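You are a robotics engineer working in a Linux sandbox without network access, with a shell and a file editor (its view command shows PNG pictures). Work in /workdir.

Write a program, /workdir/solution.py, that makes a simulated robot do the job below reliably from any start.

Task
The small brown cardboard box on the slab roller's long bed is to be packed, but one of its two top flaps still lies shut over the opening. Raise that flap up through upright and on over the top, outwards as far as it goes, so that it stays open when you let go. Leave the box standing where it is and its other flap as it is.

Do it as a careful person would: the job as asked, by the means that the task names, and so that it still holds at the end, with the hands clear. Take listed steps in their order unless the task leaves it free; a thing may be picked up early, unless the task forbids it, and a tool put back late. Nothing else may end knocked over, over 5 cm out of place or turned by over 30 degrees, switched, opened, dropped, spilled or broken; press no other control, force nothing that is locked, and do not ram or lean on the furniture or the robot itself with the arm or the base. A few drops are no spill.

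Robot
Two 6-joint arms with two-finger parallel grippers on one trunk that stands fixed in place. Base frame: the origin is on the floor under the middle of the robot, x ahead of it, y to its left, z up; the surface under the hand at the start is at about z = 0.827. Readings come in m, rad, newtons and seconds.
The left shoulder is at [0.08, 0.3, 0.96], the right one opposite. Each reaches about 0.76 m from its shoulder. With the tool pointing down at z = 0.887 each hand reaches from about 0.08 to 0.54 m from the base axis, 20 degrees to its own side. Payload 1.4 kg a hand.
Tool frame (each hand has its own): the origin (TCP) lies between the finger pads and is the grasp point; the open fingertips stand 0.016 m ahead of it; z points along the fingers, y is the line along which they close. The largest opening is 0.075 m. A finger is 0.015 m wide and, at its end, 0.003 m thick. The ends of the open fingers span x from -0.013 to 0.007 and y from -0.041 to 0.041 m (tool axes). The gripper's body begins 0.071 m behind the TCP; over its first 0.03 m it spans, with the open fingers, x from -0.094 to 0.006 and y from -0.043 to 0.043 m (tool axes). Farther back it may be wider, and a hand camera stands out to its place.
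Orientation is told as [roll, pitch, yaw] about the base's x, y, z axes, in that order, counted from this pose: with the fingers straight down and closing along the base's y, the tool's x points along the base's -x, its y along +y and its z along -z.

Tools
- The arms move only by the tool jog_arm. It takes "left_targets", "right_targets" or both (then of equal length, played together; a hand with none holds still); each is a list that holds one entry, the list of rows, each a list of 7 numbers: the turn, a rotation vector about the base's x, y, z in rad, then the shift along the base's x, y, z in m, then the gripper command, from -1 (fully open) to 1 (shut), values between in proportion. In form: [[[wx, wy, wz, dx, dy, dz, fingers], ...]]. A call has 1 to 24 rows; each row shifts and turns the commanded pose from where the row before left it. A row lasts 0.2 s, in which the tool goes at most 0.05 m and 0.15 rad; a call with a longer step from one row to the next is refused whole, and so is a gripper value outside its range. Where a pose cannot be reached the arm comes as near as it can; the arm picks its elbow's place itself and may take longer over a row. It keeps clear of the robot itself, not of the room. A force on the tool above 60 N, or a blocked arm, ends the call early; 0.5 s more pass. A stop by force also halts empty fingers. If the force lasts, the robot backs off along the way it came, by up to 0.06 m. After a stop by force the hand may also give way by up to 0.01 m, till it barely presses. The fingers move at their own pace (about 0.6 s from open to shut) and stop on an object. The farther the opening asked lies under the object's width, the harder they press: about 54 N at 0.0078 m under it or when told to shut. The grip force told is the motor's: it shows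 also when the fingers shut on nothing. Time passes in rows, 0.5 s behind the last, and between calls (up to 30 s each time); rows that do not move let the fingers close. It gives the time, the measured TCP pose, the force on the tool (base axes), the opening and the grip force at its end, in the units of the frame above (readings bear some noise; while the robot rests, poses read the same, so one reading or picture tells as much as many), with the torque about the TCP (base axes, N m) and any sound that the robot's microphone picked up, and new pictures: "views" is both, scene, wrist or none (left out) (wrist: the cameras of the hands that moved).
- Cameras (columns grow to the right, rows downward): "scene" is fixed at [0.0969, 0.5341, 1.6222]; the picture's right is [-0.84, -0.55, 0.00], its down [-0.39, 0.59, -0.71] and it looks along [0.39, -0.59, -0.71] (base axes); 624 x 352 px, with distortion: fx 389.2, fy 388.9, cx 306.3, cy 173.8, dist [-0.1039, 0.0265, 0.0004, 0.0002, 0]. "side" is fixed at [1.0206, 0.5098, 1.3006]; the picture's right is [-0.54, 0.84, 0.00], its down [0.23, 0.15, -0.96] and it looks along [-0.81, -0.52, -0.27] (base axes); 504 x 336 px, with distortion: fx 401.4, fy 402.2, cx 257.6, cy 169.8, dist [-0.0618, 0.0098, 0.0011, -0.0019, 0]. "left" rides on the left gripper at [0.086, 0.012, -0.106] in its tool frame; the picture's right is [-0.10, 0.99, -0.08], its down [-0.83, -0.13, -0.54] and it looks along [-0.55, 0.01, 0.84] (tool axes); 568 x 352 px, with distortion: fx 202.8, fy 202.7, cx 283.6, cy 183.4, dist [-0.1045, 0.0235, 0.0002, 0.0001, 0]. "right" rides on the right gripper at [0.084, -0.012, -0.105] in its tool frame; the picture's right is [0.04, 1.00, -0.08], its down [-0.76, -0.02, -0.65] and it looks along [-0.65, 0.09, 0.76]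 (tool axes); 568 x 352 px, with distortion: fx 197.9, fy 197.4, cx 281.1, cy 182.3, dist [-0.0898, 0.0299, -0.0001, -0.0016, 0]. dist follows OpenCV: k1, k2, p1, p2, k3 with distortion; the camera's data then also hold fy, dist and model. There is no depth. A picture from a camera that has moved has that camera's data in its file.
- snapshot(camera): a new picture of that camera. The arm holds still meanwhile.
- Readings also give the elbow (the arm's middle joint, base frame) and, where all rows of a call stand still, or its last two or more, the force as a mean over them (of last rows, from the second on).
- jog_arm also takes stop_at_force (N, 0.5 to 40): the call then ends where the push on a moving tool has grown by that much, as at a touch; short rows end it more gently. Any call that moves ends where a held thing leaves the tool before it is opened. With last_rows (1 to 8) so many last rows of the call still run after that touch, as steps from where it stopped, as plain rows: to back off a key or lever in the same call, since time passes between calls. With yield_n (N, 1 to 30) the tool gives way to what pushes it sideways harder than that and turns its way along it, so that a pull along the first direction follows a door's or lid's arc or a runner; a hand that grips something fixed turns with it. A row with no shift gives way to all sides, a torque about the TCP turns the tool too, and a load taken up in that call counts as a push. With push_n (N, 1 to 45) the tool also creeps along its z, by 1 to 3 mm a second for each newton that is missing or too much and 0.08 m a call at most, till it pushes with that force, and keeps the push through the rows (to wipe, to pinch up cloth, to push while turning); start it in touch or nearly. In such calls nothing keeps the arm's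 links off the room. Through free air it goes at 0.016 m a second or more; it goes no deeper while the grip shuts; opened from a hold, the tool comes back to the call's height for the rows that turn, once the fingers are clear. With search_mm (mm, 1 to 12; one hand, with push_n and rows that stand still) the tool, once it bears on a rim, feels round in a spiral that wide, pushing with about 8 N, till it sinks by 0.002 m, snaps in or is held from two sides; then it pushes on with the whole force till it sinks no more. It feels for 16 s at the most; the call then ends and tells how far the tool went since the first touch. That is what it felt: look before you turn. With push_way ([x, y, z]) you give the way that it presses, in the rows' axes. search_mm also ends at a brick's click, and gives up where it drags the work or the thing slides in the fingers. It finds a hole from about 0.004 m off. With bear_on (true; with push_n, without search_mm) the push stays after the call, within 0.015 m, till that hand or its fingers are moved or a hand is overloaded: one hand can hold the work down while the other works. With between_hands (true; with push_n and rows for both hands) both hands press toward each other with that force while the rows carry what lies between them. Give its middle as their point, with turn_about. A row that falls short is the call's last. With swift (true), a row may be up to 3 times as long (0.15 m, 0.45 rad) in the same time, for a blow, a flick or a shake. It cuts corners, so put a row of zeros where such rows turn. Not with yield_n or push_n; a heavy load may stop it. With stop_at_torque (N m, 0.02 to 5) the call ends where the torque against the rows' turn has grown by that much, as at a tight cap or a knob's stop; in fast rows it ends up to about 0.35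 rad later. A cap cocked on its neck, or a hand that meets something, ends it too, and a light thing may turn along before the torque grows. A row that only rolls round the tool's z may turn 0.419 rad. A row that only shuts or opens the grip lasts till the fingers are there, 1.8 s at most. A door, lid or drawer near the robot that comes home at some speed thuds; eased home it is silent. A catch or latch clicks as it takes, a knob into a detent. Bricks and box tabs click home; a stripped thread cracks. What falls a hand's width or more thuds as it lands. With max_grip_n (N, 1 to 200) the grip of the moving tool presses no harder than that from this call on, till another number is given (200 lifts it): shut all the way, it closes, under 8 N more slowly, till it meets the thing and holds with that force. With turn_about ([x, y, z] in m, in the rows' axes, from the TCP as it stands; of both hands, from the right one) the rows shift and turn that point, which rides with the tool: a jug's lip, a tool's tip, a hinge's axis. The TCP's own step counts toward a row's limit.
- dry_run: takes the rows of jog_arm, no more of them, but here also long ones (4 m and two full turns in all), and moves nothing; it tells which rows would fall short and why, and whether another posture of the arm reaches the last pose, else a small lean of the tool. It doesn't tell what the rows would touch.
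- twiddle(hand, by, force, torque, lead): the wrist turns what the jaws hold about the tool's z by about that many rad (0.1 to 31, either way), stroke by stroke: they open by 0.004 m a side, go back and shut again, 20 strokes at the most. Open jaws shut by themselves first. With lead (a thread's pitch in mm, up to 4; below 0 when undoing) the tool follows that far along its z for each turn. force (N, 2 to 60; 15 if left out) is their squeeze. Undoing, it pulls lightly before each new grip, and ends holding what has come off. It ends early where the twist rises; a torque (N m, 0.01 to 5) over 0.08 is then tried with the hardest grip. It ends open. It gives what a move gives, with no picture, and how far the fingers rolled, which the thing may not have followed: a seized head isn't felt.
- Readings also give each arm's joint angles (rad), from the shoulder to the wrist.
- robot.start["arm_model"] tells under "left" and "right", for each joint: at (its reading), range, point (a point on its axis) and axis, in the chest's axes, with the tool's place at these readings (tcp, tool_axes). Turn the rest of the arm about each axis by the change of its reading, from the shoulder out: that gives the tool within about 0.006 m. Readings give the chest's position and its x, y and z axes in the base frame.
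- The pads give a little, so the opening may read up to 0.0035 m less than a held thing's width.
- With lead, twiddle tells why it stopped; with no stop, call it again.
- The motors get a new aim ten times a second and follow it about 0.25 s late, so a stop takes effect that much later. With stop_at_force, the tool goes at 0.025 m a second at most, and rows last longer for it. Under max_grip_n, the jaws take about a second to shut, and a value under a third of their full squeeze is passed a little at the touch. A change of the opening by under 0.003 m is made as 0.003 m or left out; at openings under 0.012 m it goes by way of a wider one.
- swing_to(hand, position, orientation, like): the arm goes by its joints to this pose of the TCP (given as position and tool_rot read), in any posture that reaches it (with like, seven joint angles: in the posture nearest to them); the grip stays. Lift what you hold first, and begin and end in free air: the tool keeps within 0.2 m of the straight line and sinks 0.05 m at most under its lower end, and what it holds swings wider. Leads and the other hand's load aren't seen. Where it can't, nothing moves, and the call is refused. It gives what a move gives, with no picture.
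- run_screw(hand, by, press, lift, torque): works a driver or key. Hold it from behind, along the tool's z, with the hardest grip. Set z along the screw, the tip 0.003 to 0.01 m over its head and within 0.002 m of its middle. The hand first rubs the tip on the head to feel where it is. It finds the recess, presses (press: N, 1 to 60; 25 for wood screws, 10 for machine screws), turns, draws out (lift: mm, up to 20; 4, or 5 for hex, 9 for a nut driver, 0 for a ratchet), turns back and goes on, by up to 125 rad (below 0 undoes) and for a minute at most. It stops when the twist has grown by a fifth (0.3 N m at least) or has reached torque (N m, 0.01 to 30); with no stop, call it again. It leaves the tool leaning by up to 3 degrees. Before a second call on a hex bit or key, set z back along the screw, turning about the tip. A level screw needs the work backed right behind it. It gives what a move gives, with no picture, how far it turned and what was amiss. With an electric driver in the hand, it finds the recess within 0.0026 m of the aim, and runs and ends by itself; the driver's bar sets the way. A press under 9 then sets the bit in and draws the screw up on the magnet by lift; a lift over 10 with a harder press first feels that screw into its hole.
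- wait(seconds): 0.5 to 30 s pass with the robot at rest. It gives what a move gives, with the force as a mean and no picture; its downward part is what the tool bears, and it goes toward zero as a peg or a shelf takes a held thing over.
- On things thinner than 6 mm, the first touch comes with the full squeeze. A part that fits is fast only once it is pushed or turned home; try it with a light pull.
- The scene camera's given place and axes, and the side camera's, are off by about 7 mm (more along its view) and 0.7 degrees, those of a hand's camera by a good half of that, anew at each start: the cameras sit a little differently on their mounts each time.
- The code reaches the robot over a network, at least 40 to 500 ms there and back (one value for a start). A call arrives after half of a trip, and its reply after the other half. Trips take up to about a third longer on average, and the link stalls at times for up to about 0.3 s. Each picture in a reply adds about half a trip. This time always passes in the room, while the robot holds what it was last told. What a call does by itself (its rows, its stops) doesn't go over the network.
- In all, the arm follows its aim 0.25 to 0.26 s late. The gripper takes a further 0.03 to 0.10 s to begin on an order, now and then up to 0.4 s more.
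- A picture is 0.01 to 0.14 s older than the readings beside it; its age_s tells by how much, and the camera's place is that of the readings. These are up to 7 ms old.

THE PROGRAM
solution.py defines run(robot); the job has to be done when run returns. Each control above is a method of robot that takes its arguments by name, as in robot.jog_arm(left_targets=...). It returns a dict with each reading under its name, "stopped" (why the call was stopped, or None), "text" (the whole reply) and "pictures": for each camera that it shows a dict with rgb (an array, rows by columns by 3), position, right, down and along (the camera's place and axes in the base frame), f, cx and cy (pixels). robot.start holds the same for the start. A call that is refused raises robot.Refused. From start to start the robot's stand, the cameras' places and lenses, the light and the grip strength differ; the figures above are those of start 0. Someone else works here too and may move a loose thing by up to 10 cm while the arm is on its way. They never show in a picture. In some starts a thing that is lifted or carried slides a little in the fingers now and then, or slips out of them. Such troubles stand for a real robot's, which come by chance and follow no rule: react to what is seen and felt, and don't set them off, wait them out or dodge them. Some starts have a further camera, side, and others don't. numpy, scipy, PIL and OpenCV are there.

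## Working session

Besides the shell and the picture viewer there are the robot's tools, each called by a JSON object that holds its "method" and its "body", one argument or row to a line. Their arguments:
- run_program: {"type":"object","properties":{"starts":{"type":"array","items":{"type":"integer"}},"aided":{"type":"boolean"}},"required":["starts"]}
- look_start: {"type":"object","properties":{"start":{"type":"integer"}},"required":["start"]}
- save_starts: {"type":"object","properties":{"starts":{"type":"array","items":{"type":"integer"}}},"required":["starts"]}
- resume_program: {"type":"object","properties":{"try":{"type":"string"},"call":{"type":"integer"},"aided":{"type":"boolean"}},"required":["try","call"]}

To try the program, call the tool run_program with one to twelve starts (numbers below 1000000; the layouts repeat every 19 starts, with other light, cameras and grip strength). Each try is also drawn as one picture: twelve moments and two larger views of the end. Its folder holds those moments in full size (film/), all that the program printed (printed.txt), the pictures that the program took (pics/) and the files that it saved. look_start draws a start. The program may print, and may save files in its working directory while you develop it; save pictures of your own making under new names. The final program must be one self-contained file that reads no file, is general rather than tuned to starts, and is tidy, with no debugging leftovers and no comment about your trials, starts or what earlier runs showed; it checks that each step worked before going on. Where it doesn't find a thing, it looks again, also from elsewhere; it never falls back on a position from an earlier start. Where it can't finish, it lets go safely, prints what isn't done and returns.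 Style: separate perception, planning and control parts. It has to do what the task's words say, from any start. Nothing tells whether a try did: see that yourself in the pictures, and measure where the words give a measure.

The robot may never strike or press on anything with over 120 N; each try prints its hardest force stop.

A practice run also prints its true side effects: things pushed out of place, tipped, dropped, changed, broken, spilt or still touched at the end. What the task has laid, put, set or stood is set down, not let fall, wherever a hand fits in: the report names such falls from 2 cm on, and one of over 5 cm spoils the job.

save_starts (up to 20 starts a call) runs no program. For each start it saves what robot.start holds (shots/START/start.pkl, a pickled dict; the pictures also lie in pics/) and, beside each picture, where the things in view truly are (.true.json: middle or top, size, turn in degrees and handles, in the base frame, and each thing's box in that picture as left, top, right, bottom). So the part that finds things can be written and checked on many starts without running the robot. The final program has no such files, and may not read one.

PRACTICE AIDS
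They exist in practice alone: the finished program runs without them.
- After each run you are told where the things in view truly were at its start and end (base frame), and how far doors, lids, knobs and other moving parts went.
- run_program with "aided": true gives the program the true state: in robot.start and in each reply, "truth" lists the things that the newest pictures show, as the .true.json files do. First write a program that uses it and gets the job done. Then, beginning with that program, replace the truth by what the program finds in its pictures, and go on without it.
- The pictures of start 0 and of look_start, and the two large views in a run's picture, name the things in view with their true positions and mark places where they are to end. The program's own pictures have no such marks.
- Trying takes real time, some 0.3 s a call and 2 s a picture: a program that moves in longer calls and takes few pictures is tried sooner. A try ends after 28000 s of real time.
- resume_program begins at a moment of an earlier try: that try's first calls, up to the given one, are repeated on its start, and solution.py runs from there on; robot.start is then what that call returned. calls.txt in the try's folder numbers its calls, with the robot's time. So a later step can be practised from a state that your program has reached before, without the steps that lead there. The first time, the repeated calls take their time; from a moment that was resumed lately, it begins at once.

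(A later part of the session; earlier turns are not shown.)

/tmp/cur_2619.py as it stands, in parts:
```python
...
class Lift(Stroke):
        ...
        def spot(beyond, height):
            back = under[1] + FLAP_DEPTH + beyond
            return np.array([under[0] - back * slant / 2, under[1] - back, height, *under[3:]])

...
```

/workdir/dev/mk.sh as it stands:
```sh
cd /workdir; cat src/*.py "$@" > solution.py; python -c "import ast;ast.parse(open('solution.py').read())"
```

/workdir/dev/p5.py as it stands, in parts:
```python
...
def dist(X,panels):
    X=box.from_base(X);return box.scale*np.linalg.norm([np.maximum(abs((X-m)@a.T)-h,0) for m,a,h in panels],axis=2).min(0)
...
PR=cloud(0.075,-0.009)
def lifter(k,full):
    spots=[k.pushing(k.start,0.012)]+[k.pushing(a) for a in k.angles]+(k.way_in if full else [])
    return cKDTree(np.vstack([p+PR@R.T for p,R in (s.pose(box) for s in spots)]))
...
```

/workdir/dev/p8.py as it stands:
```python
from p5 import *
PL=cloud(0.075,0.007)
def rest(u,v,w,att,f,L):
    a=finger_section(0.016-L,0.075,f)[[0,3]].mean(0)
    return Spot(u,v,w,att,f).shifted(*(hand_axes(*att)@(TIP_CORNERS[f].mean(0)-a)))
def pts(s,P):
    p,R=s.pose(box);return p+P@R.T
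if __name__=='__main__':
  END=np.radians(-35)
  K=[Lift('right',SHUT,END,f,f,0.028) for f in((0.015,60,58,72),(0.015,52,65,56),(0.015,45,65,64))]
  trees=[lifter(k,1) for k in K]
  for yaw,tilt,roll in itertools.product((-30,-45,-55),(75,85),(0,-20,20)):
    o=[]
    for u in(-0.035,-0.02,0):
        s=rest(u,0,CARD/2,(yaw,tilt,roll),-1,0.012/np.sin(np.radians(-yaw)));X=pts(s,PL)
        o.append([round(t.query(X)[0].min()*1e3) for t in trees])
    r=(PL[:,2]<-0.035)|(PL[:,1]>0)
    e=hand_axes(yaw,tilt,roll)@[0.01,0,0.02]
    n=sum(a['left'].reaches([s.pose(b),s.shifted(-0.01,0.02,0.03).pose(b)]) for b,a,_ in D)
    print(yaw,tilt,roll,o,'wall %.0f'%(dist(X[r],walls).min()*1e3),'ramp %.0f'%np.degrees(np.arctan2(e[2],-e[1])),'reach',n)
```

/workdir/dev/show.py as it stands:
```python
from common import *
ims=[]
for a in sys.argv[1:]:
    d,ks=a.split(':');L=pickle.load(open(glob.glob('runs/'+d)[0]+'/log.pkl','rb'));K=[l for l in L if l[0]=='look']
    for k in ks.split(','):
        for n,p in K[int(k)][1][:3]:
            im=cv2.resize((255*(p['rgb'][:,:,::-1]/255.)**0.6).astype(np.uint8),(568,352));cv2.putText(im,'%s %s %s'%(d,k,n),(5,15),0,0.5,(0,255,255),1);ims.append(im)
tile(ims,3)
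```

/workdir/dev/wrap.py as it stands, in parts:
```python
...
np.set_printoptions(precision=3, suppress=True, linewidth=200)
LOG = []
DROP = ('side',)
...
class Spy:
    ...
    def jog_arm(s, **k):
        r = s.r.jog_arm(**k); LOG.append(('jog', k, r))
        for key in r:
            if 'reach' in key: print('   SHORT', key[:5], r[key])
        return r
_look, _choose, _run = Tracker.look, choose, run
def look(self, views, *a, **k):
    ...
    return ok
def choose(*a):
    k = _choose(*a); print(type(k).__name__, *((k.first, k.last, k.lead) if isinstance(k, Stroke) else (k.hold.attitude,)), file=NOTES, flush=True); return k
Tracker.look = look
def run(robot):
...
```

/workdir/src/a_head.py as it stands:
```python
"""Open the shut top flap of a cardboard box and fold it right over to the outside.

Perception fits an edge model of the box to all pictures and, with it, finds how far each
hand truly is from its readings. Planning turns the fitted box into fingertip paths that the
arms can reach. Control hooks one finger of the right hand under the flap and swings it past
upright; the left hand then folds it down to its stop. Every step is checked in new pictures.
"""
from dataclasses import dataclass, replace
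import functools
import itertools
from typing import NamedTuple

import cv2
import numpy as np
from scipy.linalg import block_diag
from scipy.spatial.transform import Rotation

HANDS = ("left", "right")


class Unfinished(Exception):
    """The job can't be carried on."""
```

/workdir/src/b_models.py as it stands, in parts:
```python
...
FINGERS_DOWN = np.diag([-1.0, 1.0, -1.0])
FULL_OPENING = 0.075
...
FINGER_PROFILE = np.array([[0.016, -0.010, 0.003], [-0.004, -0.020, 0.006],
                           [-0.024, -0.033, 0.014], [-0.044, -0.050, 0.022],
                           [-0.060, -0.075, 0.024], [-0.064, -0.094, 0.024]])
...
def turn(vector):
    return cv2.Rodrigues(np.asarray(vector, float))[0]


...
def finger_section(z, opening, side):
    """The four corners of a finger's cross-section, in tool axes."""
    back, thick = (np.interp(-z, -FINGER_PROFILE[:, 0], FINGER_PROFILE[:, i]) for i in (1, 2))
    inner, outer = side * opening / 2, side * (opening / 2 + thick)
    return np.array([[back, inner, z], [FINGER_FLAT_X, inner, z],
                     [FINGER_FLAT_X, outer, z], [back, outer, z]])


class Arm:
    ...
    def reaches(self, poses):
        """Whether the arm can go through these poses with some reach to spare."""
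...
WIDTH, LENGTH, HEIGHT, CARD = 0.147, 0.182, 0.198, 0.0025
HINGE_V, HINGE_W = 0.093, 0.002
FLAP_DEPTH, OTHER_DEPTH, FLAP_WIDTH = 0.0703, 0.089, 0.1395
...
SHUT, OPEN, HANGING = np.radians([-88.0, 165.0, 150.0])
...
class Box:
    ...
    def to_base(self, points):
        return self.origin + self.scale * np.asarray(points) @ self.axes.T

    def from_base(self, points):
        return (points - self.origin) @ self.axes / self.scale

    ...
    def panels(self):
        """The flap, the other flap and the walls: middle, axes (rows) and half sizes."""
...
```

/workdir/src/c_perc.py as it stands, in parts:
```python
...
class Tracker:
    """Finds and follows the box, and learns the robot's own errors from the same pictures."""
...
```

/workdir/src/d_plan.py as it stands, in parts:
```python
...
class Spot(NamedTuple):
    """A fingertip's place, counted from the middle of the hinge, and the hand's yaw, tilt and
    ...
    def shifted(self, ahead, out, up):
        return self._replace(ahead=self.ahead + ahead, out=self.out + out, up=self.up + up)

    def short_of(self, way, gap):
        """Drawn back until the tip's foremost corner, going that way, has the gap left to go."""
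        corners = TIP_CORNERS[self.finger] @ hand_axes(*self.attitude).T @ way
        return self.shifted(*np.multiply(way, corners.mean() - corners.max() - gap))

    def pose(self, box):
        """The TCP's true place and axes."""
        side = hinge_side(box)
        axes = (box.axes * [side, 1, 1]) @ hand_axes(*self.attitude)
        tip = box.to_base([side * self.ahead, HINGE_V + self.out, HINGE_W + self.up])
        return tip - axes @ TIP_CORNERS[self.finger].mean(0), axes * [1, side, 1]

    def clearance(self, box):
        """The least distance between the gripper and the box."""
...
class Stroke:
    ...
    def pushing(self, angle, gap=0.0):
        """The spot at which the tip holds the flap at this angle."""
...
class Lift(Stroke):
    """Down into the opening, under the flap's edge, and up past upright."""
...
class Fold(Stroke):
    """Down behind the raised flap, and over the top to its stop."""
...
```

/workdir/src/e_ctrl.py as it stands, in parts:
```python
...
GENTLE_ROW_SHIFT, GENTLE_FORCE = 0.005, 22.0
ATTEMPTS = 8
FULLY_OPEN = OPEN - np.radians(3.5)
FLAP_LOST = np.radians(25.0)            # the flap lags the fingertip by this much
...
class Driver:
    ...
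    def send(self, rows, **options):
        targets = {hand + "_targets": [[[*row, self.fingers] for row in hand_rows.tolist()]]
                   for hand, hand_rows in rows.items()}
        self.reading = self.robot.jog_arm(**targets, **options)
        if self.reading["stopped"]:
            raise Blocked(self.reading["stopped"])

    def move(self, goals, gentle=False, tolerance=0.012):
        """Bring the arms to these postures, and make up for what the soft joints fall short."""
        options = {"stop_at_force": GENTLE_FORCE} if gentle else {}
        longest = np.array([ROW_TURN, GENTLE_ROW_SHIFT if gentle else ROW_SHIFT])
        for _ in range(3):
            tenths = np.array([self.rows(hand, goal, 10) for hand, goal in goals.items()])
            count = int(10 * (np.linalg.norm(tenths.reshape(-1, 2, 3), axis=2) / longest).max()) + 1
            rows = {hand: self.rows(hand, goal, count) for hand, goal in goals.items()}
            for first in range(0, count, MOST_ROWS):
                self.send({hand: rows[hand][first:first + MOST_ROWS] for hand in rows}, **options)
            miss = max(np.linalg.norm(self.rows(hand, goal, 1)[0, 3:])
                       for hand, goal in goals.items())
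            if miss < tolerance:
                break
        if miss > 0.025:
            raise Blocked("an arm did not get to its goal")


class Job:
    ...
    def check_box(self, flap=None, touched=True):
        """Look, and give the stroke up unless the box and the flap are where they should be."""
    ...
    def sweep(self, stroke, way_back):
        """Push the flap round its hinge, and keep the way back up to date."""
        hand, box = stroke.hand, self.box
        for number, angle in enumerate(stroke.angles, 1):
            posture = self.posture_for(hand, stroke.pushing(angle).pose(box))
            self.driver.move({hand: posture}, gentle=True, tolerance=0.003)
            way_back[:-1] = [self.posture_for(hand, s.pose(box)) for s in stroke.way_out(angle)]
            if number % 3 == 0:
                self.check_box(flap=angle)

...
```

```bash
cd /workdir && export OMP_NUM_THREADS=1 OPENBLAS_NUM_THREADS=1 && sed -i 's/\[\[0,3\]\]/[[1,2]]/; s/itertools.product((-30,-45,-55),(75,85),(0,-20,20))/itertools.product((-35,-45,-55),(85,95,105),(0,20))/; s/@\[0.01,0,0.02\]/@[0,0,1]/' dev/p8.py && python dev/p8.py && cat > dev/p9.py <<'E'
from p8 import *
th=np.radians(-42)
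b=replace(box,flap=th)
for first in((-0.025,5,80,30),(-0.025,5,80,15),(-0.025,0,75,15),(-0.025,0,75,0)):
  k=Fold('left',th,OPEN,first,(-0.02,-35,65,0),0.018);s0=k.pushing(th,0.018)
  S=[s0,s0.shifted(-0.03,0,0.005),s0.shifted(-0.07,0,0.012),s0.shifted(-0.12,0,0.05)]+[k.pushing(a) for a in k.angles]
  print(first,[round(s.clearance(b)*1e3) for s in S[:4]],'reach',sum(a['left'].reaches([s.pose(bb) for s in S]) for bb,a,_ in D))
  t=cKDTree(np.vstack([pts(s,PL) for s in S]))
  for yaw,tilt,roll in itertools.product((30,45,55),(80,90),(0,-30)):
    o=[]
    for v in(-0.12,-0.135,-0.15):
        s=rest(-WIDTH/2,v,-HINGE_W,(yaw,tilt,roll),1,0.016/np.cos(np.radians(yaw)));X=pts(s,PR)
        o.append(round(t.query(X)[0].min()*1e3))
    r=(PR[:,2]<-0.045)|(PR[:,1]<0)
    n=sum(a['right'].reaches([s.pose(bb),s.shifted(-0.04,0.0,0.05).pose(bb)]) for bb,a,_ in D)
    print('  ',yaw,tilt,roll,o,'wall %.0f'%(dist(X[r],walls).min()*1e3),'reach',n)
E
python dev/p9.py
```

```text
-35 85 0 [[24, 8, 21], [15, 1, 12], [5, 1, 3]] wall 10 ramp -9 reach 19
-35 85 20 [[27, 10, 23], [18, 2, 15], [7, 1, 5]] wall 9 ramp -9 reach 19
-35 95 0 [[24, 6, 20], [14, 1, 12], [6, 2, 4]] wall 8 ramp 9 reach 19
-35 95 20 [[26, 9, 21], [17, 3, 14], [8, 1, 6]] wall 7 ramp 9 reach 19
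-35 105 0 [[25, 6, 20], [13, 1, 10], [6, 2, 4]] wall 7 ramp 25 reach 19
-35 105 20 [[27, 8, 21], [16, 2, 12], [7, 0, 6]] wall 6 ramp 25 reach 19
-45 85 0 [[28, 10, 23], [18, 2, 15], [6, 2, 4]] wall 18 ramp -7 reach 19
-45 85 20 [[31, 13, 26], [21, 5, 17], [9, 2, 7]] wall 17 ramp -7 reach 19
-45 95 0 [[28, 9, 23], [17, 1, 14], [7, 3, 6]] wall 17 ramp 7 reach 19
-45 95 20 [[31, 12, 25], [20, 4, 16], [10, 1, 8]] wall 16 ramp 7 reach 19
-45 105 0 [[29, 10, 24], [17, 1, 14], [7, 4, 6]] wall 16 ramp 21 reach 19
-45 105 20 [[32, 12, 26], [20, 4, 16], [9, 1, 7]] wall 15 ramp 21 reach 19
-55 85 0 [[30, 12, 25], [19, 2, 16], [7, 3, 5]] wall 26 ramp -6 reach 19
-55 85 20 [[34, 15, 28], [24, 6, 19], [11, 1, 8]] wall 25 ramp -6 reach 19
-55 95 0 [[30, 11, 25], [19, 3, 16], [8, 4, 6]] wall 25 ramp 6 reach 19
-55 95 20 [[34, 14, 28], [23, 6, 19], [11, 1, 9]] wall 24 ramp 6 reach 19
-55 105 0 [[31, 12, 26], [19, 3, 16], [8, 5, 7]] wall 24 ramp 18 reach 19
-55 105 20 [[35, 15, 28], [23, 5, 18], [11, 1, 9]] wall 23 ramp 18 reach 19
(-0.025, 5, 80, 30) [14, 12, 24, 75] reach 19
   30 80 0 [6, 18, 32] wall 17 reach 19
   30 80 -30 [1, 2, 14] wall 34 reach 19
   30 90 0 [23, 34, 46] wall 18 reach 19
   30 90 -30 [1, 11, 23] wall 38 reach 19
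   45 80 0 [13, 27, 41] wall 1 reach 19
   45 80 -30 [5, 16, 29] wall 28 reach 19
   45 90 0 [29, 42, 55] wall 2 reach 19
   45 90 -30 [15, 28, 40] wall 27 reach 19
   55 80 0 [18, 32, 46] wall 0 reach 19
   55 80 -30 [12, 25, 37] wall 19 reach 19
   55 90 0 [31, 43, 54] wall 0 reach 19
   55 90 -30 [25, 37, 48] wall 18 reach 19
(-0.025, 5, 80, 15) [11, 10, 25, 75] reach 19
   30 80 0 [22, 36, 50] wall 17 reach 19
   30 80 -30 [1, 11, 25] wall 34 reach 19
   30 90 0 [34, 48, 62] wall 18 reach 19
   30 90 -30 [5, 18, 32] wall 38 reach 19
   45 80 0 [32, 46, 60] wall 1 reach 19
   45 80 -30 [14, 28, 41] wall 28 reach 19
   45 90 0 [35, 48, 60] wall 2 reach 19
   45 90 -30 [24, 38, 51] wall 27 reach 19
   55 80 0 [31, 43, 56] wall 0 reach 19
   55 80 -30 [24, 37, 49] wall 19 reach 19
   55 90 0 [31, 43, 55] wall 0 reach 19
   55 90 -30 [24, 36, 49] wall 18 reach 19
(-0.025, 0, 75, 15) [7, 8, 24, 75] reach 19
   30 80 0 [30, 43, 57] wall 17 reach 19
   30 80 -30 [4, 18, 31] wall 34 reach 19
   30 90 0 [41, 55, 69] wall 18 reach 19
   30 90 -30 [12, 26, 39] wall 38 reach 19
   45 80 0 [39, 53, 67] wall 1 reach 19
   45 80 -30 [21, 34, 48] wall 28 reach 19
   45 90 0 [41, 53, 66] wall 2 reach 19
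   45 90 -30 [31, 45, 59] wall 27 reach 19
   55 80 0 [36, 48, 61] wall 0 reach 19
   55 80 -30 [30, 43, 56] wall 19 reach 19
   55 90 0 [35, 48, 61] wall 0 reach 19
   55 90 -30 [29, 42, 55] wall 18 reach 19
(-0.025, 0, 75, 0) [5, 5, 24, 75] reach 19
   30 80 0 [39, 53, 68] wall 17 reach 19
   30 80 -30 [11, 25, 39] wall 34 reach 19
   30 90 0 [42, 56, 69] wall 18 reach 19
   30 90 -30 [16, 30, 45] wall 38 reach 19
   45 80 0 [38, 51, 64] wall 1 reach 19
   45 80 -30 [28, 42, 56] wall 28 reach 19
   45 90 0 [38, 51, 64] wall 2 reach 19
   45 90 -30 [31, 44, 57] wall 27 reach 19
   55 80 0 [33, 46, 59] wall 0 reach 19
   55 80 -30 [28, 40, 53] wall 19 reach 19
   55 90 0 [32, 46, 59] wall 0 reach 19
   55 90 -30 [27, 39, 53] wall 18 reach 19
```

```bash
cd /workdir && export OMP_NUM_THREADS=1 OPENBLAS_NUM_THREADS=1 && cat > dev/p10.py <<'E'
from p8 import *
END=np.radians(-35)
K=[Lift('right',SHUT,END,f,f,0.028) for f in((0.015,60,58,72),(0.015,52,65,56),(0.015,45,65,64),(0.015,52,65,72))]
trees=[lifter(k,1) for k in K]
print([round(min(s.clearance(box) for s in k.way_in)*1e3) for k in K])
for yaw,tilt,roll in itertools.product((-45,-60),(80,95),(-90,-60,-30,30,60,90)):
    f=-1 if roll>0 else 1;o=[]
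    for u in(-0.035,-0.02):
        s=Spot(u,-0.012,0,(yaw,tilt,roll),f).short_of([0,-1,0],0);X=pts(s,PL)
        m=(X[:,1]<0)&(X[:,0]>-0.07);i=np.flatnonzero(m)[X[m,2].argmin()];s=s.shifted(0,0,-X[i,2]+0.003);X=pts(s,PL)
        o.append([round(t.query(X)[0].min()*1e3) for t in trees])
    r=(PL[:,2]<-0.035)|(PL[:,1]*f<0)
    n=sum(a['left'].reaches([s.pose(b),s.shifted(-0.01,0.02,0.03).pose(b)]) for b,a,_ in D)
    print(yaw,tilt,roll,o,'wall %.0f'%(dist(X[r],walls).min()*1e3),'contact',(X[i,:2]*1e3).round(),'reach',n)
E
python dev/p10.py
```

```text
[14, 13, 13, 7]
-45 80 -90 [[15, 1, 4, 17], [3, 0, 0, 6]] wall 29 contact [-25. -11.] reach 19
-45 80 -60 [[24, 1, 3, 19], [11, 1, 1, 7]] wall 31 contact [-25. -10.] reach 19
-45 80 -30 [[34, 16, 11, 26], [25, 4, 11, 26]] wall 31 contact [-22. -10.] reach 19
-45 80 30 [[35, 20, 34, 39], [28, 11, 24, 32]] wall 25 contact [-18.  -4.] reach 19
-45 80 60 [[9, 2, 8, 15], [6, 2, 5, 12]] wall 21 contact [-15.  -0.] reach 19
-45 80 90 [[15, 1, 4, 17], [3, 1, 1, 6]] wall 18 contact [-62.  -0.] reach 19
-45 95 -90 [[34, 14, 23, 37], [21, 3, 16, 25]] wall 27 contact [-36.  -1.] reach 19
-45 95 -60 [[38, 13, 21, 37], [26, 3, 11, 26]] wall 28 contact [-31.  -2.] reach 19
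-45 95 -30 [[36, 18, 21, 32], [25, 7, 21, 29]] wall 28 contact [-28.  -0.] reach 19
-45 95 30 [[41, 20, 34, 43], [29, 10, 24, 32]] wall 19 contact [-24.  -1.] reach 19
-45 95 60 [[26, 12, 25, 32], [17, 13, 16, 24]] wall 14 contact [-14.  -2.] reach 19
-45 95 90 [[33, 14, 23, 35], [19, 1, 13, 22]] wall 13 contact [-68.  -1.] reach 19
-60 80 -90 [[13, 1, 4, 15], [2, 0, 1, 4]] wall 38 contact [-27. -11.] reach 19
-60 80 -60 [[32, 5, 10, 27], [19, 1, 1, 15]] wall 39 contact [-25. -11.] reach 19
-60 80 -30 [[36, 17, 28, 34], [23, 6, 21, 28]] wall 39 contact [-22. -10.] reach 19
-60 80 30 [[23, 21, 26, 28], [29, 11, 24, 32]] wall 35 contact [-17.  -5.] reach 19
-60 80 60 [[1, 0, 1, 7], [1, 1, 1, 5]] wall 29 contact [-14.  -3.] reach 19
-60 80 90 [[13, 1, 4, 15], [2, 1, 0, 4]] wall 25 contact [-12.  -3.] reach 19
-60 95 -90 [[30, 11, 23, 33], [18, 1, 13, 21]] wall 36 contact [-32.  -1.] reach 19
-60 95 -60 [[37, 18, 28, 40], [25, 8, 19, 29]] wall 37 contact [-30.  -0.] reach 19
-60 95 -30 [[36, 17, 31, 39], [24, 7, 21, 28]] wall 37 contact [-25.  -2.] reach 19
-60 95 30 [[30, 21, 31, 34], [29, 10, 24, 32]] wall 30 contact [-22.  -1.] reach 19
-60 95 60 [[16, 4, 15, 22], [9, 11, 8, 16]] wall 24 contact [-17.  -0.] reach 19
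-60 95 90 [[30, 11, 23, 33], [17, 1, 13, 21]] wall 22 contact [-43.  -1.] reach 19
```

```bash
cd /workdir && export OMP_NUM_THREADS=1 OPENBLAS_NUM_THREADS=1 && mkdir -p old && cp -r src old/src_v1 && cat > src/d_plan.py <<'E'

# ---------------------------------------------------------------------------------------------
# Planning
# ---------------------------------------------------------------------------------------------
# Both hands stay open and touch the box with one finger each. The hinge can be stiff enough to
# carry the box, so one finger always presses the box down while the other swings the flap.

TIP_Z = FINGER_PROFILE[0, 0]
TIP_CORNERS = {side: finger_section(TIP_Z, FULL_OPENING, side) for side in (1, -1)}
AMPLE_CLEARANCE, LEAST_CLEARANCE = 0.016, 0.004
HAND_OVER, LIFTED = np.radians([-50.0, -35.0])
SWEEP_STEP = np.radians(13.0)
OVERTRAVEL = np.radians(8.0)
SWEEP_RADIUS = 0.053


def hand_axes(yaw, tilt, roll):
    """Tool axes with the fingers tilted up from straight down towards a heading."""
    pointing = Rotation.from_euler("ZY", [yaw, -tilt], degrees=True).as_matrix()
    return pointing @ FINGERS_DOWN @ turn([0, 0, np.radians(roll)])


# Poses above and before the bed from which the hands' cameras overlook it.
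LOOKOUTS = [{hand: (np.array(pose[:3]), hand_axes(*pose[3:])) for hand, pose in zip(HANDS, poses)}
            for poses in ([(0.33, 0.18, 1.22, -30, 47, 0), (0.32, -0.17, 1.22, 48, 53, 50)],
                          [(0.38, 0.22, 1.23, -10, 67, 47), (0.34, -0.14, 1.23, 23, 48, 19)],
                          [(0.26, 0.30, 1.28, -10, 73, 51), (0.25, -0.25, 1.21, 15, 48, 0)])]


def way_up(place, axes):
    """From the start pose: back from the bed first, then up."""
    return [(np.array([0.29, place[1], place[2] + 0.02]), axes),
            (np.array([0.28, place[1], 1.0]), hand_axes(0, 5, 0)),
            (np.array([0.28, place[1], 1.12]), hand_axes(0, 32, 0))]


def sample_gripper():
    """Points on the open fingers, the gripper's body and its camera, in tool axes."""
    rings = [finger_section(z, FULL_OPENING, side)
             for z in np.arange(TIP_Z, -0.065, -0.004) for side in (1, -1)]
    for x0, x1, y, levels in ((-0.094, 0.006, 0.043, np.arange(-0.066, -0.11, -0.008)),
                              (-0.076, -0.012, 0.03, np.arange(-0.11, -0.22, -0.015)),
                              (0.0, 0.11, 0.025, (-0.1, -0.115, -0.13))):
        rings += [np.array([[x0, y, z], [x1, y, z], [x1, -y, z], [x0, -y, z]]) for z in levels]
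    return np.vstack([np.linspace(a, b, int(np.linalg.norm(b - a) / 0.012) + 1, endpoint=False)
                      for ring in rings for a, b in zip(ring, np.roll(ring, 1, axis=0))])


GRIPPER_POINTS = sample_gripper()


def hinge_side(box):
    """1 if the flap opens to the robot's left, -1 if to its right."""
    return 1 if box.axes[1, 1] > 0 else -1


class Spot(NamedTuple):
    """A fingertip's place, counted from the middle of the hinge, and the hand's yaw, tilt and
    roll in degrees. All of it is mirrored for a flap that opens to the right."""
    ahead: float
    out: float
    up: float
    attitude: tuple
    finger: int = -1

    def shifted(self, ahead, out, up):
        return self._replace(ahead=self.ahead + ahead, out=self.out + out, up=self.up + up)

    def short_of(self, way, gap):
        """Drawn back until the tip's foremost corner, going that way, has the gap left to go."""
        corners = TIP_CORNERS[self.finger] @ hand_axes(*self.attitude).T @ way
        return self.shifted(*np.multiply(way, corners.mean() - corners.max() - gap))

    def across(self, overhang):
        """Moved on until the finger's lower edge lies on this place, with the tip beyond it."""
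        section = finger_section(TIP_Z - overhang, FULL_OPENING, self.finger)
        to_tip = (TIP_CORNERS[self.finger].mean(0) - section) @ hand_axes(*self.attitude).T
        return self.shifted(*to_tip[to_tip[:, 2].argmax()])

    def pose(self, box):
        """The TCP's true place and axes."""
        side = hinge_side(box)
        axes = (box.axes * [side, 1, 1]) @ hand_axes(*self.attitude)
        tip = box.to_base([side * self.ahead, HINGE_V + self.out, HINGE_W + self.up])
        return tip - axes @ TIP_CORNERS[self.finger].mean(0), axes * [1, side, 1]

    def gripper(self, box):
        place, axes = self.pose(box)
        return place + GRIPPER_POINTS @ axes.T

    def clearance(self, box):
        """The least distance between the gripper and the box."""
        points = box.from_base(self.gripper(box))
        gaps = [np.maximum(np.abs((points - middle) @ axes.T) - half, 0)
                for middle, axes, half in box.panels()]
        return box.scale * np.linalg.norm(gaps, axis=2).min()


@dataclass(frozen=True)
class Hold:
    """One finger's press on the box's rim, at the spot `rest`."""
    hand: str
    stand_off: Spot
    rest: Spot

    @property
    def way_in(self):
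        return [self.rest.shifted(0, 0, height) for height in (0.035, 0.014)]

    @property
    def spots(self):
        return [self.stand_off, *self.way_in, self.rest]


def hinge_holds(hand):
    """From outside, on the hinge of the flap while that is low."""
    for yaw in (-50, -40):
        rest = Spot(-0.03, 0, CARD / 2, (yaw, 97, 25)).across(0.017)
        yield Hold(hand, rest.shifted(-0.07, 0.09, 0.11), rest)


def rim_holds(hand):
    """On the wall that faces the robot, well away from the flap."""
    for yaw in (35, 25):
        rest = Spot(-WIDTH / 2, -0.14, -HINGE_W, (yaw, 88, -10), finger=1).across(0.02)
        yield Hold(hand, rest.shifted(-0.05, -0.03, 0.11), rest)


@dataclass(frozen=True)
class Stroke:
    """One hand's swing of the flap. `first` and `last` hold the tip's place along the hinge and
    the hand's attitude at the angles `start` and `end`. The tip comes in `lead` behind the flap."""
    hand: str
    start: float
    end: float
    first: tuple
    last: tuple
    lead: float

    @property
    def angles(self):
        return np.linspace(self.start, self.end, int((self.end - self.start) / SWEEP_STEP) + 2)[1:]

    @property
    def spots(self):
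        return [self.stand_off, *self.way_in, *map(self.pushing, self.angles),
                *self.way_out(self.end)]

    def pushing(self, angle, gap=0.0):
        """The spot at which the tip holds the flap at this angle."""
        ahead, *attitude = (np.interp(angle, [self.start, self.end], pair)
                            for pair in zip(self.first, self.last))
        out, up = np.sin(angle), np.cos(angle)
        on_flap = Spot(ahead, SWEEP_RADIUS * out, SWEEP_RADIUS * up, tuple(attitude))
        return on_flap.short_of([0, up, -out], gap + CARD / 2)


class Lift(Stroke):
    """Down into the opening, under the flap's edge, and up until the other hand fits under it."""

    @property
    def stand_off(self):
        return Spot(-0.09, -FLAP_DEPTH - 0.09, 0.11, self.first[1:])

    @property
    def way_in(self):
        under = self.pushing(self.start, self.lead)
        down = under._replace(out=-FLAP_DEPTH).shifted(-0.01, -0.016, 0.008)
        return [down._replace(up=max(down.up, 0.02)).shifted(-0.004, -0.014, 0), down, under]

    def way_out(self, angle):
        return [self.pushing(angle)._replace(out=-FLAP_DEPTH).shifted(-0.01, -0.02, 0)]


class Fold(Stroke):
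    """Under the raised flap, and over the top to its stop."""

    @property
    def stand_off(self):
        return Spot(-0.10, 0.0, 0.11, self.first[1:])

    @property
    def way_in(self):
        return self.way_out(self.start)[::-1]

    def way_out(self, angle):
        behind = self.pushing(angle, self.lead)
        lean = min(angle, 0)
        above = behind._replace(up=max(behind.up, 0)).shifted(-0.01, 0, 0.01)
        return [behind, above.shifted(0, 0.045 * np.sin(lean), 0.035 * np.cos(lean))]


def lifts(hand, flap):
    for lead, ahead, *attitude in itertools.product((0.028, 0.022, 0.016), (0.015, 0.03, 0.0),
                                                    (52, 45, 60, 35), (58, 65, 72), (64, 56, 72)):
        for last in ((0, *attitude), (0, 45, 75, 64)):
            yield Lift(hand, flap, LIFTED, (ahead, *attitude), last, lead)


def folds(hand, flap):
    for yaw, tilt, roll, last_tilt in itertools.product((0, 5, 10, -5), (80, 88), (15, 30, 40),
                                                        (55, 65, 75)):
        yield Fold(hand, flap, OPEN + OVERTRAVEL, (-0.025, yaw, tilt, roll),
                   (-0.025, -35, last_tilt, 0), 0.018)


def best_stroke(strokes, hold, box, arm):
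    """The stroke with the most room on its way in, of those that the arm can follow, or None.
    Either hand may be off its place, so the gap between the two counts half."""
    holder = KDTree(hold.rest.gripper(box))

    @functools.cache
    def room(spot):
        between_hands = holder.query(spot.gripper(box))[0].min()
        return round(min(spot.clearance(box), between_hands / 2, AMPLE_CLEARANCE), 3)

    rated = [(min(map(room, stroke.way_in)), stroke) for stroke in strokes]
    for gap, stroke in sorted(rated, key=lambda pair: -pair[0]):
        if gap >= LEAST_CLEARANCE and arm.reaches(spot.pose(box) for spot in stroke.spots):
            return stroke
    return None


def plan_swing(box, arms):
    """The next stroke for the flap as it stands, and the other hand's hold."""
    near_hand, far_hand = HANDS[::hinge_side(box)]
    if box.flap < HAND_OVER:
        worker, strokes, holds = far_hand, lifts, hinge_holds(near_hand)
    else:
        worker, strokes, holds = near_hand, folds, rim_holds(far_hand)
    for hold in holds:
        if arms[hold.hand].reaches(spot.pose(box) for spot in hold.spots):
            stroke = best_stroke(strokes(worker, box.flap), hold, box, arms[worker])
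            if stroke:
                return stroke, hold
    raise Unfinished("the box is out of reach")

E
sed -i 's/^from scipy.spatial.transform/from scipy.spatial import KDTree\nfrom scipy.spatial.transform/' src/a_head.py
cat > dev/p3.py <<'E'
from p5 import *
for s,(box,arms,_) in enumerate(D):
    box=replace(box,origin=box.origin+[float(x) for x in sys.argv[1:4]])
    o=[]
    for a in map(float,sys.argv[4:] or (-88,-40)):
        b=replace(box,flap=np.radians(a));t=time.time()
        try:
            k,h=plan_swing(b,arms);t=time.time()-t;T=cKDTree(h.rest.gripper(b))
            o.append((k.first,k.last[2],round(min(p.clearance(b) for p in k.way_in)*1e3),h.rest.attitude[0],round(min(T.query(p.gripper(b))[0].min() for p in k.spots)*1e3),round(cKDTree(h.stand_off.gripper(b)).query(k.stand_off.gripper(b))[0].min()*1e3),round(t)))
        except Unfinished as e:o.append(('FAIL',round(time.time()-t)))
    print(s,*o)
E
python dev/p3.py 0 0 0
```

```text
0 ((0.015, 60, 58, 72), 75, 15, -50, 27, 191, 1) ((-0.025, 5, 80, 30), 55, 16, 35, 36, 104, 0)
1 ((0.015, 52, 58, 72), 75, 14, -50, 31, 207, 1) ((-0.025, 0, 88, 30), 55, 16, 35, 36, 118, 0)
2 ((0.015, 60, 58, 72), 75, 14, -50, 27, 182, 1) ((-0.025, 5, 80, 30), 55, 15, 35, 33, 98, 0)
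3 ((0.015, 60, 58, 72), 58, 14, -50, 27, 183, 1) ((-0.025, 5, 80, 30), 55, 15, 35, 34, 98, 0)
4 ((0.015, 52, 58, 72), 58, 14, -50, 31, 204, 1) ((-0.025, 0, 88, 30), 55, 16, 35, 35, 117, 0)
5 ((0.03, 45, 65, 64), 65, 13, -50, 27, 181, 1) ((-0.025, 5, 80, 30), 55, 15, 35, 33, 98, 0)
6 ((0.03, 60, 58, 72), 58, 14, -50, 27, 178, 1) ((-0.025, 5, 80, 30), 55, 15, 35, 32, 95, 0)
7 ((0.03, 45, 65, 64), 65, 13, -50, 27, 182, 1) ((-0.025, 5, 80, 30), 55, 15, 35, 34, 98, 0)
8 ((0.015, 52, 58, 72), 58, 14, -50, 32, 208, 1) ((-0.025, 0, 88, 30), 55, 16, 35, 36, 119, 0)
9 ((0.015, 60, 58, 72), 58, 14, -50, 27, 184, 1) ((-0.025, 5, 80, 30), 55, 15, 35, 34, 99, 0)
10 ((0.015, 52, 58, 72), 58, 14, -50, 32, 206, 1) ((-0.025, 0, 88, 30), 55, 16, 35, 36, 118, 0)
11 ((0.015, 52, 58, 72), 58, 14, -50, 32, 207, 1) ((-0.025, 0, 88, 30), 55, 16, 35, 36, 118, 0)
12 ((0.03, 45, 65, 64), 65, 14, -50, 28, 188, 1) ((-0.025, 5, 80, 30), 55, 15, 35, 35, 102, 0)
13 ((0.015, 52, 58, 72), 75, 14, -50, 32, 209, 1) ((-0.025, 0, 88, 30), 55, 16, 35, 37, 120, 0)
14 ((0.015, 60, 58, 72), 75, 15, -50, 27, 190, 1) ((-0.025, 5, 80, 30), 55, 16, 35, 36, 103, 0)
15 ((0.03, 45, 65, 64), 75, 13, -50, 29, 192, 1) ((-0.025, 5, 80, 30), 55, 16, 35, 37, 105, 0)
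16 ((0.015, 52, 58, 72), 58, 14, -50, 32, 207, 1) ((-0.025, 0, 88, 30), 55, 16, 35, 36, 118, 0)
17 ((0.015, 60, 58, 72), 58, 14, -50, 27, 185, 1) ((-0.025, 5, 80, 30), 55, 15, 35, 34, 100, 0)
18 ((0.03, 45, 65, 64), 65, 14, -50, 28, 189, 1) ((-0.025, 0, 88, 30), 55, 15, 35, 31, 106, 0)
```

```bash
cd /workdir && python - <<'E'
s=open('src/e_ctrl.py').read()
s=s.replace('''ATTEMPTS = 8
''','''HOLD_FORCE = 4.0
ATTEMPTS = 3
''')
s=s.replace('''    def move(self, goals,''','''    def press(self, hand):
        """Lower the hand until it bears on something, and leave it pressing."""
        self.send({hand: np.zeros((2, 6))}, push_n=HOLD_FORCE, push_way=[0, 0, -1], bear_on=True)

    def move(self, goals,''')
s=s.replace('''            if number % 3 == 0:
''','''            if number % 3 == 0 or angle < 0:
''')
s=s.replace('brace','hold').replace('''[*hold.way_in, hold.hold], ways_back[hold.hand])
''','''hold.way_in, ways_back[hold.hand])
            self.driver.press(hold.hand)
            self.check_box()
''')
open('src/e_ctrl.py','w').write(s)
w=open('dev/wrap.py').read()
w=w.replace("_look, _choose, _run = Tracker.look, choose, run","_look, _plan, _run = Tracker.look, plan_swing, run")
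a=w.index('def choose');b=w.index('Tracker.look = look')
w=w[:a]+'''def plan_swing(*a):
    k, h = _plan(*a); print(type(k).__name__, k.first, k.last, k.lead, h.rest.attitude, file=NOTES, flush=True); return k, h
'''+w[b:]
w=w.replace('''        for key in r:
''','''        if 'push_n' in k: print('PRESS', r['text'] if VERBOSE else '', file=NOTES, flush=True)
        for key in r:
''').replace("LOG = []","LOG = []; VERBOSE = True")
open('dev/wrap.py','w').write(w)
E
sh dev/mk.sh dev/wrap.py
```

```text
(no output)
```

{"method": "run_program", "body": {
  "starts": [2002,2011],
  "aided": true
}}

```text
start 2002: the program ran to its end; ended at 313 s after 184 calls; force stops 0; side effects: none; picture: runs/010_start2002/film.png
truly, at the start (base frame, m): cardboard box right flap middle [0.575, 0.026, 1.033], turned to -88.0 degrees (shut -88.0, open 165.0); cardboard box left flap middle [0.57, -0.14, 0.995], turned to 150.5 degrees (shut -88.0, open 165.0); small cardboard box middle [0.569, -0.03, 0.935], turned 89.0 degrees; slab roller mat middle [0.791, 0.212, 0.834], its own corners [[1.119, -0.293, 0.836], [1.082, 0.734, 0.839], [0.472, 0.718, 0.836], [0.508, -0.309, 0.836]], 100% lying open; hardboard shim middle [0.81, -0.363, 0.831], turned 92.0 degrees; slab roller crank middle [0.8, -0.431, 0.891], turned to -0.0 degrees (shut 0.0, open 1260.0); slab roller carriage middle [0.794, -0.452, 0.798], slid to -0.0 (shut 0.0, open 1.1)
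truly, at the end (base frame, m): cardboard box right flap middle [0.583, 0.094, 1.063], turned to -23.3 degrees (shut -88.0, open 165.0); cardboard box left flap middle [0.551, -0.091, 0.996], turned to 150.6 degrees (shut -88.0, open 165.0); small cardboard box middle [0.565, 0.018, 0.935], turned 81.0 degrees
truly, parts that move: cardboard box right flap turns from -88 (shut) to 165 (open) degrees: -88 at the start, -88 to -23.3 on the way, -23.3 at the end; cardboard box left flap turns from -88 (shut) to 165 (open) degrees: 150.5 at the start, 150.5 to 150.6 on the way, 150.6 at the end; slab roller crank turns from 0 (shut) to 1260 (open) degrees: -0 at the start, -0 to -0 on the way, -0 at the end; slab roller carriage slides from 0 (shut) to 1100 (open) mm: -0 at the start, -0 to -0 on the way, -0 at the end
Backing off: the flap did not follow the finger
Backing off: the box has moved
The flap is not fully open: the flap stays short of its stop

start 2011: the program ran to its end; ended at 240 s after 171 calls; force stops 0; side effects: none; picture: runs/010_start2011/film.png
truly, at the start (base frame, m): cardboard box right flap middle [0.565, -0.029, 1.043], turned to -88.0 degrees (shut -88.0, open 165.0); cardboard box left flap middle [0.544, -0.212, 1.0], turned to 151.0 degrees (shut -88.0, open 165.0); small cardboard box middle [0.554, -0.09, 0.934], turned 84.0 degrees; hardboard shim middle [0.759, -0.448, 0.819], turned 87.0 degrees; slab roller crank middle [0.743, -0.514, 0.88], turned to -0.0 degrees (shut 0.0, open 1260.0); slab roller carriage middle [0.734, -0.534, 0.786], slid to -0.0 (shut 0.0, open 1.1); slab roller mat middle [0.797, 0.126, 0.823], its own corners [[1.073, -0.408, 0.824], [1.137, 0.617, 0.828], [0.528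, 0.661, 0.824], [0.463, -0.364, 0.825]], 100% lying open
truly, at the end (base frame, m): cardboard box right flap middle [0.574, 0.007, 1.005], turned to 165.0 degrees (shut -88.0, open 165.0); cardboard box left flap middle [0.527, -0.22, 1.0], turned to 151.6 degrees (shut -88.0, open 165.0); small cardboard box middle [0.549, -0.1, 0.934], turned 78.0 degrees
truly, parts that move: cardboard box right flap turns from -88 (shut) to 165 (open) degrees: -88 at the start, -88 to 165 on the way, 165 at the end; cardboard box left flap turns from -88 (shut) to 165 (open) degrees: 151 at the start, 151 to 151.6 on the way, 151.6 at the end; slab roller crank turns from 0 (shut) to 1260 (open) degrees: -0 at the start, -0 to -0 on the way, -0 at the end; slab roller carriage slides from 0 (shut) to 1100 (open) mm: -0 at the start, -0 to -0 on the way, -0 at the end
The flap is folded out to its stop and stays there.
```

```bash
cd /workdir && awk '/^PRESS/{n++} n==1 || /^(t[ 0-9]|Lift|Fold|PRESS)/ || /push|bear/' runs/010_start2002/notes.txt; echo; grep -E '^(t[ 0-9]|Lift|Fold|PRESS)|push|bear' runs/010_start2011/notes.txt
```

```text
t 11 ok sup0.49 crl est -89 true -88 err[ 5 -4  2] mv[0 0 0] [0 0 0] cpu15
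Lift (0.015, 52, 58, 72) (0, 45, 75, 64) 0.028 (-50, 97, 25)
t 33 ok sup0.47 crl est -89 true -88 err[ 6 -2  2] mv[0 0 0] [0 0 0]
t 40 ok sup0.53 crl est -87 true -88 err[ 5 -3  1] mv[0 0 0] [0 0 0]
t 48 ok sup0.51 crl est -87 true -88 err[ 5 -2  2] mv[0 0 0] [0 0 0]
PRESS clock: 53.3
left_position: [0.5919, 0.0827, 1.0474]
left_tool_rot: [1.653, -1.181, -2.522]
left_contact_force: [0.1, 0.2, 2.1]
left_mean force: [0.41, 0.39, 2.76]
left_still pressing with: 4
left_moment: [0.05, 0.06, 0.0]
left_gripper_width: 0.0748
left_gripper_force: 0.1
left_joint angles: [0.237, 0.422, 0.0, 1.888, -0.778, 0.934, -0.365]
left_elbow: [0.185, 0.2701, 1.201]
right_position: [0.4917, -0.0818, 1.1989]
right_tool_rot: [1.0, -0.253, -0.525]
right_contact_force: [-4.0, -1.7, -3.8]
right_mean force: [-4.26, -1.51, -3.42]
right_moment: [-0.02, 0.05, 0.03]
right_gripper_width: 0.0748
right_gripper_force: 0.0
right_joint angles: [0.225, 0.384, 0.0, 0.85, 0.997, 1.021, 0.888]
right_elbow: [0.1761, -0.273, 1.205]
left joints allow a turn about the tool's z of: [1.571, -2.269]
chest position: [0.0, -0.0, 0.96]
chest axes: [[1.0, 0.0, 0.0], [0.0, 1.0, 0.0], [0.0, 0.0, 1.0]]
t 53 ok sup0.49 crl est -88 true -88 err[ 5 -2  2] mv[0 0 0] [0 0 0]
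t 60 ok sup0.49 crl est -87 true -88 err[ 5 -2  1] mv[ 1 -1  0] [0 0 0]
t 68 ok sup0.52 crl est -88 true -88 err[ 5 -1  1] mv[ 1 -1  0] [0 0 0]
t 77 ok sup0.52 crl est -88 true -88 err[ 4 -2  0] mv[ 1 -1  0] [0 0 0]
t 86 ok sup0.46 cl est -68 cmd -78 true -73 err[ 6 -2  0] mv[-2 -2  1] [ 0 -1 -2]
t 93 ok sup0.49 crl est -65 cmd -67 true -65 err[ 4 -2  1] mv[-6 -3  1] [-1 -1 -5]
t102 ok sup0.50 crl est -65 cmd -56 true -58 err[ 4 -3  1] mv[-7 -4  1] [-1 -1 -5]
t109 ok sup0.49 crl est -45 cmd -46 true -44 err[ 4 -3  2] mv[-7 -5  1] [ 0 -1 -5]
t114 ok sup0.47 crl est -31 cmd -35 true -30 err[ 3 -2  3] mv[-7 -5  1] [ 0 -1 -5]
t135 ok sup0.46 crl est -31 true -29 err[ 4 -3  1] mv[-3 -5  0] [ 0  0 -5]
Fold (-0.025, 0, 88, 30) (-0.025, -35, 55, 0) 0.018 (35, 88, -10)
t143 ok sup0.57 crl est -28 true -29 err[ 6 -3  2] mv[-3 -5  0] [ 0  0 -5]
t151 ok sup0.53 crl est -29 true -29 err[ 3 -2  1] mv[-3 -5  0] [ 0  0 -5]
t157 ok sup0.52 crl est -29 true -29 err[ 1 -2  0] mv[-3 -5  0] [ 0  0 -5]
PRESS clock: 162.7
t163 ok sup0.51 crl est -29 true -29 err[ 1 -2  0] mv[-3 -5  0] [ 0  0 -5]
t170 ok sup0.55 crl est -28 true -29 err[ 1 -1  0] mv[-3 -5  0] [ 0  0 -5]
t178 ok sup0.59 crl est -28 true -29 err[0 0 1] mv[-3 -5  0] [ 0  0 -5]
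t188 ok sup0.58 crl est -27 cmd -18 true -28 err[-1 -1  1] mv[-5  4  0] [ 0  0 -4]
t196 ok sup0.58 crl est -24 cmd  -5 true -24 err[ 0 -1  1] mv[-6 19  0] [-1  0 -7]
t205 ok sup0.56 crl est -23 cmd   8 true -24 err[0 0 1] mv[-7 23  1] [-1 -1 -7]
t222 ok sup0.45 crl est -24 true -24 err[ 2 -1 -2] mv[-7 25  1] [ 0  0 -8] cpu18
Fold (-0.025, 0, 88, 30) (-0.025, -35, 55, 0) 0.018 (35, 88, -10)
t246 ok sup0.55 crl est -23 true -24 err[ 2 -1 -1] mv[-7 25  1] [ 0  0 -8]
t254 ok sup0.53 crl est -23 true -24 err[ 1 -2 -1] mv[-7 25  1] [ 0  0 -8]
t262 ok sup0.55 crl est -24 true -24 err[-1 -1 -1] mv[-7 25  1] [ 0  0 -8]
PRESS clock: 267.4
t267 ok sup0.55 crl est -24 true -24 err[-1 -1 -1] mv[-7 25  1] [ 0  0 -8]
t274 ok sup0.56 crl est -23 true -24 err[-2 -2  0] mv[-6 26  0] [-1  0 -8]
t283 ok sup0.62 crl est -23 true -24 err[-1 -1  1] mv[-6 26  0] [-1  0 -8]
t293 ok sup0.57 crl est -22 cmd -12 true -23 err[-1 -3  0] mv[-5 48  0] [ 0 -1 -8]
t311 ok sup0.46 crl est -23 true -23 err[ 1 -2 -1] mv[-5 48  0] [ 0 -1 -8] cpu18

t 10 ok sup0.54 crl est -88 true -88 err[4 1 7] mv[0 0 0] [0 0 0] cpu16
Lift (0.015, 52, 58, 72) (0, 45, 75, 64) 0.028 (-50, 97, 25)
t 32 ok sup0.62 crl est -88 true -88 err[3 2 5] mv[0 0 0] [0 0 0]
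t 39 ok sup0.62 crl est -88 true -88 err[1 2 5] mv[0 0 0] [0 0 0]
t 47 ok sup0.63 crl est -88 true -88 err[0 2 5] mv[0 0 0] [0 0 0]
PRESS clock: 52.0
t 52 ok sup0.63 crl est -88 true -88 err[0 2 5] mv[0 0 0] [0 0 0]
t 58 ok sup0.59 crl est -88 true -88 err[2 2 5] mv[0 0 0] [0 0 0]
t 64 ok sup0.62 crl est -88 true -88 err[3 3 5] mv[0 0 0] [0 0 0]
t 71 ok sup0.54 cr est -88 true -88 err[4 3 5] mv[0 0 0] [0 0 0]
t 79 ok sup0.58 crl est -72 cmd -77 true -72 err[4 3 5] mv[ 0 -1  0] [0 0 0]
t 84 ok sup0.57 crl est -64 cmd -67 true -64 err[3 3 4] mv[-1 -2  0] [ 0  0 -1]
t 89 ok sup0.55 crl est -55 cmd -56 true -55 err[2 3 3] mv[ 0 -2  0] [ 0  0 -1]
t 94 ok sup0.55 crl est -43 cmd -46 true -43 err[2 3 3] mv[ 0 -3  0] [ 0  0 -1]
t 99 ok sup0.53 crl est -31 cmd -35 true -30 err[1 1 3] mv[ 1 -3  0] [ 0  0 -1]
t116 ok sup0.52 crl est -32 true -30 err[1 2 2] mv[ 1 -3  0] [ 0  0 -1]
Fold (-0.025, 0, 88, 30) (-0.025, -35, 55, 0) 0.018 (35, 88, -10)
t124 ok sup0.57 crl est -31 true -30 err[4 2 2] mv[ 1 -3  0] [ 0  0 -1]
t131 ok sup0.59 crl est -31 true -30 err[4 2 0] mv[ 1 -3  0] [ 0  0 -1]
t137 ok sup0.60 crl est -31 true -30 err[ 3  3 -1] mv[ 1 -3  0] [ 0  0 -1]
PRESS clock: 142.1
t142 ok sup0.62 crl est -31 true -30 err[ 3  3 -2] mv[ 1 -3  0] [ 0  0 -1]
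t148 ok sup0.62 crl est -30 true -30 err[ 2  3 -2] mv[ 1 -3  0] [ 0  0 -1]
t156 ok sup0.61 crl est -30 true -30 err[ 2  4 -2] mv[ 1 -3  0] [ 0  0 -1]
t161 ok sup0.59 crl est -28 cmd -19 true -28 err[ 2  4 -1] mv[ 0 -1  1] [-1  0 -1]
t168 ok sup0.59 crl est -14 cmd  -6 true -14 err[ 2  4 -2] mv[-1  2  1] [-1  0 -1]
t175 ok sup0.60 crl est  -7 cmd   7 true  -7 err[ 3  3 -2] mv[-4  9  1] [-1  0 -5]
t186 ok sup0.59 crl est  21 cmd  45 true  19 err[ 3  4 -1] mv[-5 16  1] [-2  0 -7]
t198 ok sup0.59 crl est  82 cmd  83 true  82 err[ 2  4 -3] mv[-5 17  2] [-2  0 -7]
t211 ok sup0.57 crl est 138 cmd 122 true 138 err[ 2  5 -3] mv[-6 12  1] [-1 -1 -6]
t221 ok sup0.59 crl est 164 cmd 160 true 165 err[ 2  6 -3] mv[-4  0  0] [ 0  0 -6]
t239 ok sup0.52 crl est 163 true 165 err[ 3  6 -1] mv[ -5 -10   0] [ 0  0 -5]
```

```bash
cd /workdir && export OMP_NUM_THREADS=1 OPENBLAS_NUM_THREADS=1 && cat > dev/pr.py <<'E'
from common import *
np.set_printoptions(precision=1)
for d in sys.argv[1:]:
    L=pickle.load(open(d+'/log.pkl','rb'));J=[l for l in L if l[0]=='jog']
    for i,(_,k,r) in enumerate(J):
        if 'push_n' in k:
            h='left' if 'left_targets' in k else 'right';p=J[i-1][2]
            print(d[-5:],h,'dt %.1f'%(r['clock']-p['clock']),'moved',1e3*np.subtract(r[h+'_position'],p[h+'_position']),'F0',p[h+'_contact_force'],'F',r[h+'_contact_force'],r.get(h+'_still pressing with'),r['stopped'])
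            o=[]
            for _,k2,r2 in J[i+1:]:
                if h+'_targets' in k2:break
                o.append('%.1f/%.0f%s'%(1e3*(r2[h+'_position'][2]-r[h+'_position'][2]),r2[h+'_contact_force'][2],'' if h+'_still pressing with' in r2 else 'x'))
            print('    ',*o[::3])
E
python dev/pr.py runs/010*; python dev/show.py 010_start2002:4,12,17,21
```

```text
t2002 left dt 5.6 moved [ 0.1 -0.1 -4.3] F0 [1.3, 1.1, 0.0] F [0.1, 0.2, 2.1] 4 None
     -4.7/3 -4.7/3 -4.5/3 -3.1/3 -2.2/3 0.8/3 0.5/2
t2002 right dt 5.8 moved [-0.1 -0.2 -5.5] F0 [-0.1, -0.2, 2.7] F [-0.1, -1.3, 2.7] 4 None
     -11.9/2 -11.9/3 -11.2/2 -10.7/2 -10.4/3 -10.4/2
t2002 right dt 5.6 moved [ 0.2  0.4 -5.4] F0 [0.2, -0.5, 0.9] F [-0.4, 0.1, 2.3] 4 None
     -8.2/3 -8.2/3 -6.0/3 -6.1/1
t2011 left dt 4.9 moved [ 0.8  0.2 -3.6] F0 [-3.9, 1.2, 2.8] F [-0.2, 0.8, 2.1] 4 None
     -7.5/2 -7.6/3 -7.0/2 -3.6/3 -0.8/2
t2011 right dt 4.8 moved [-0.5 -0.6 -4.2] F0 [0.2, 0.1, 1.1] F [0.7, -0.1, 1.7] 4 None
     -15.4/2 -15.4/2 -13.8/2 -13.8/2 -13.6/2 -13.4/2 -13.1/2 -12.6/2 -12.4/2 -12.4/1 -12.5/1 -12.5/2 -12.5/2 -12.5/2
```

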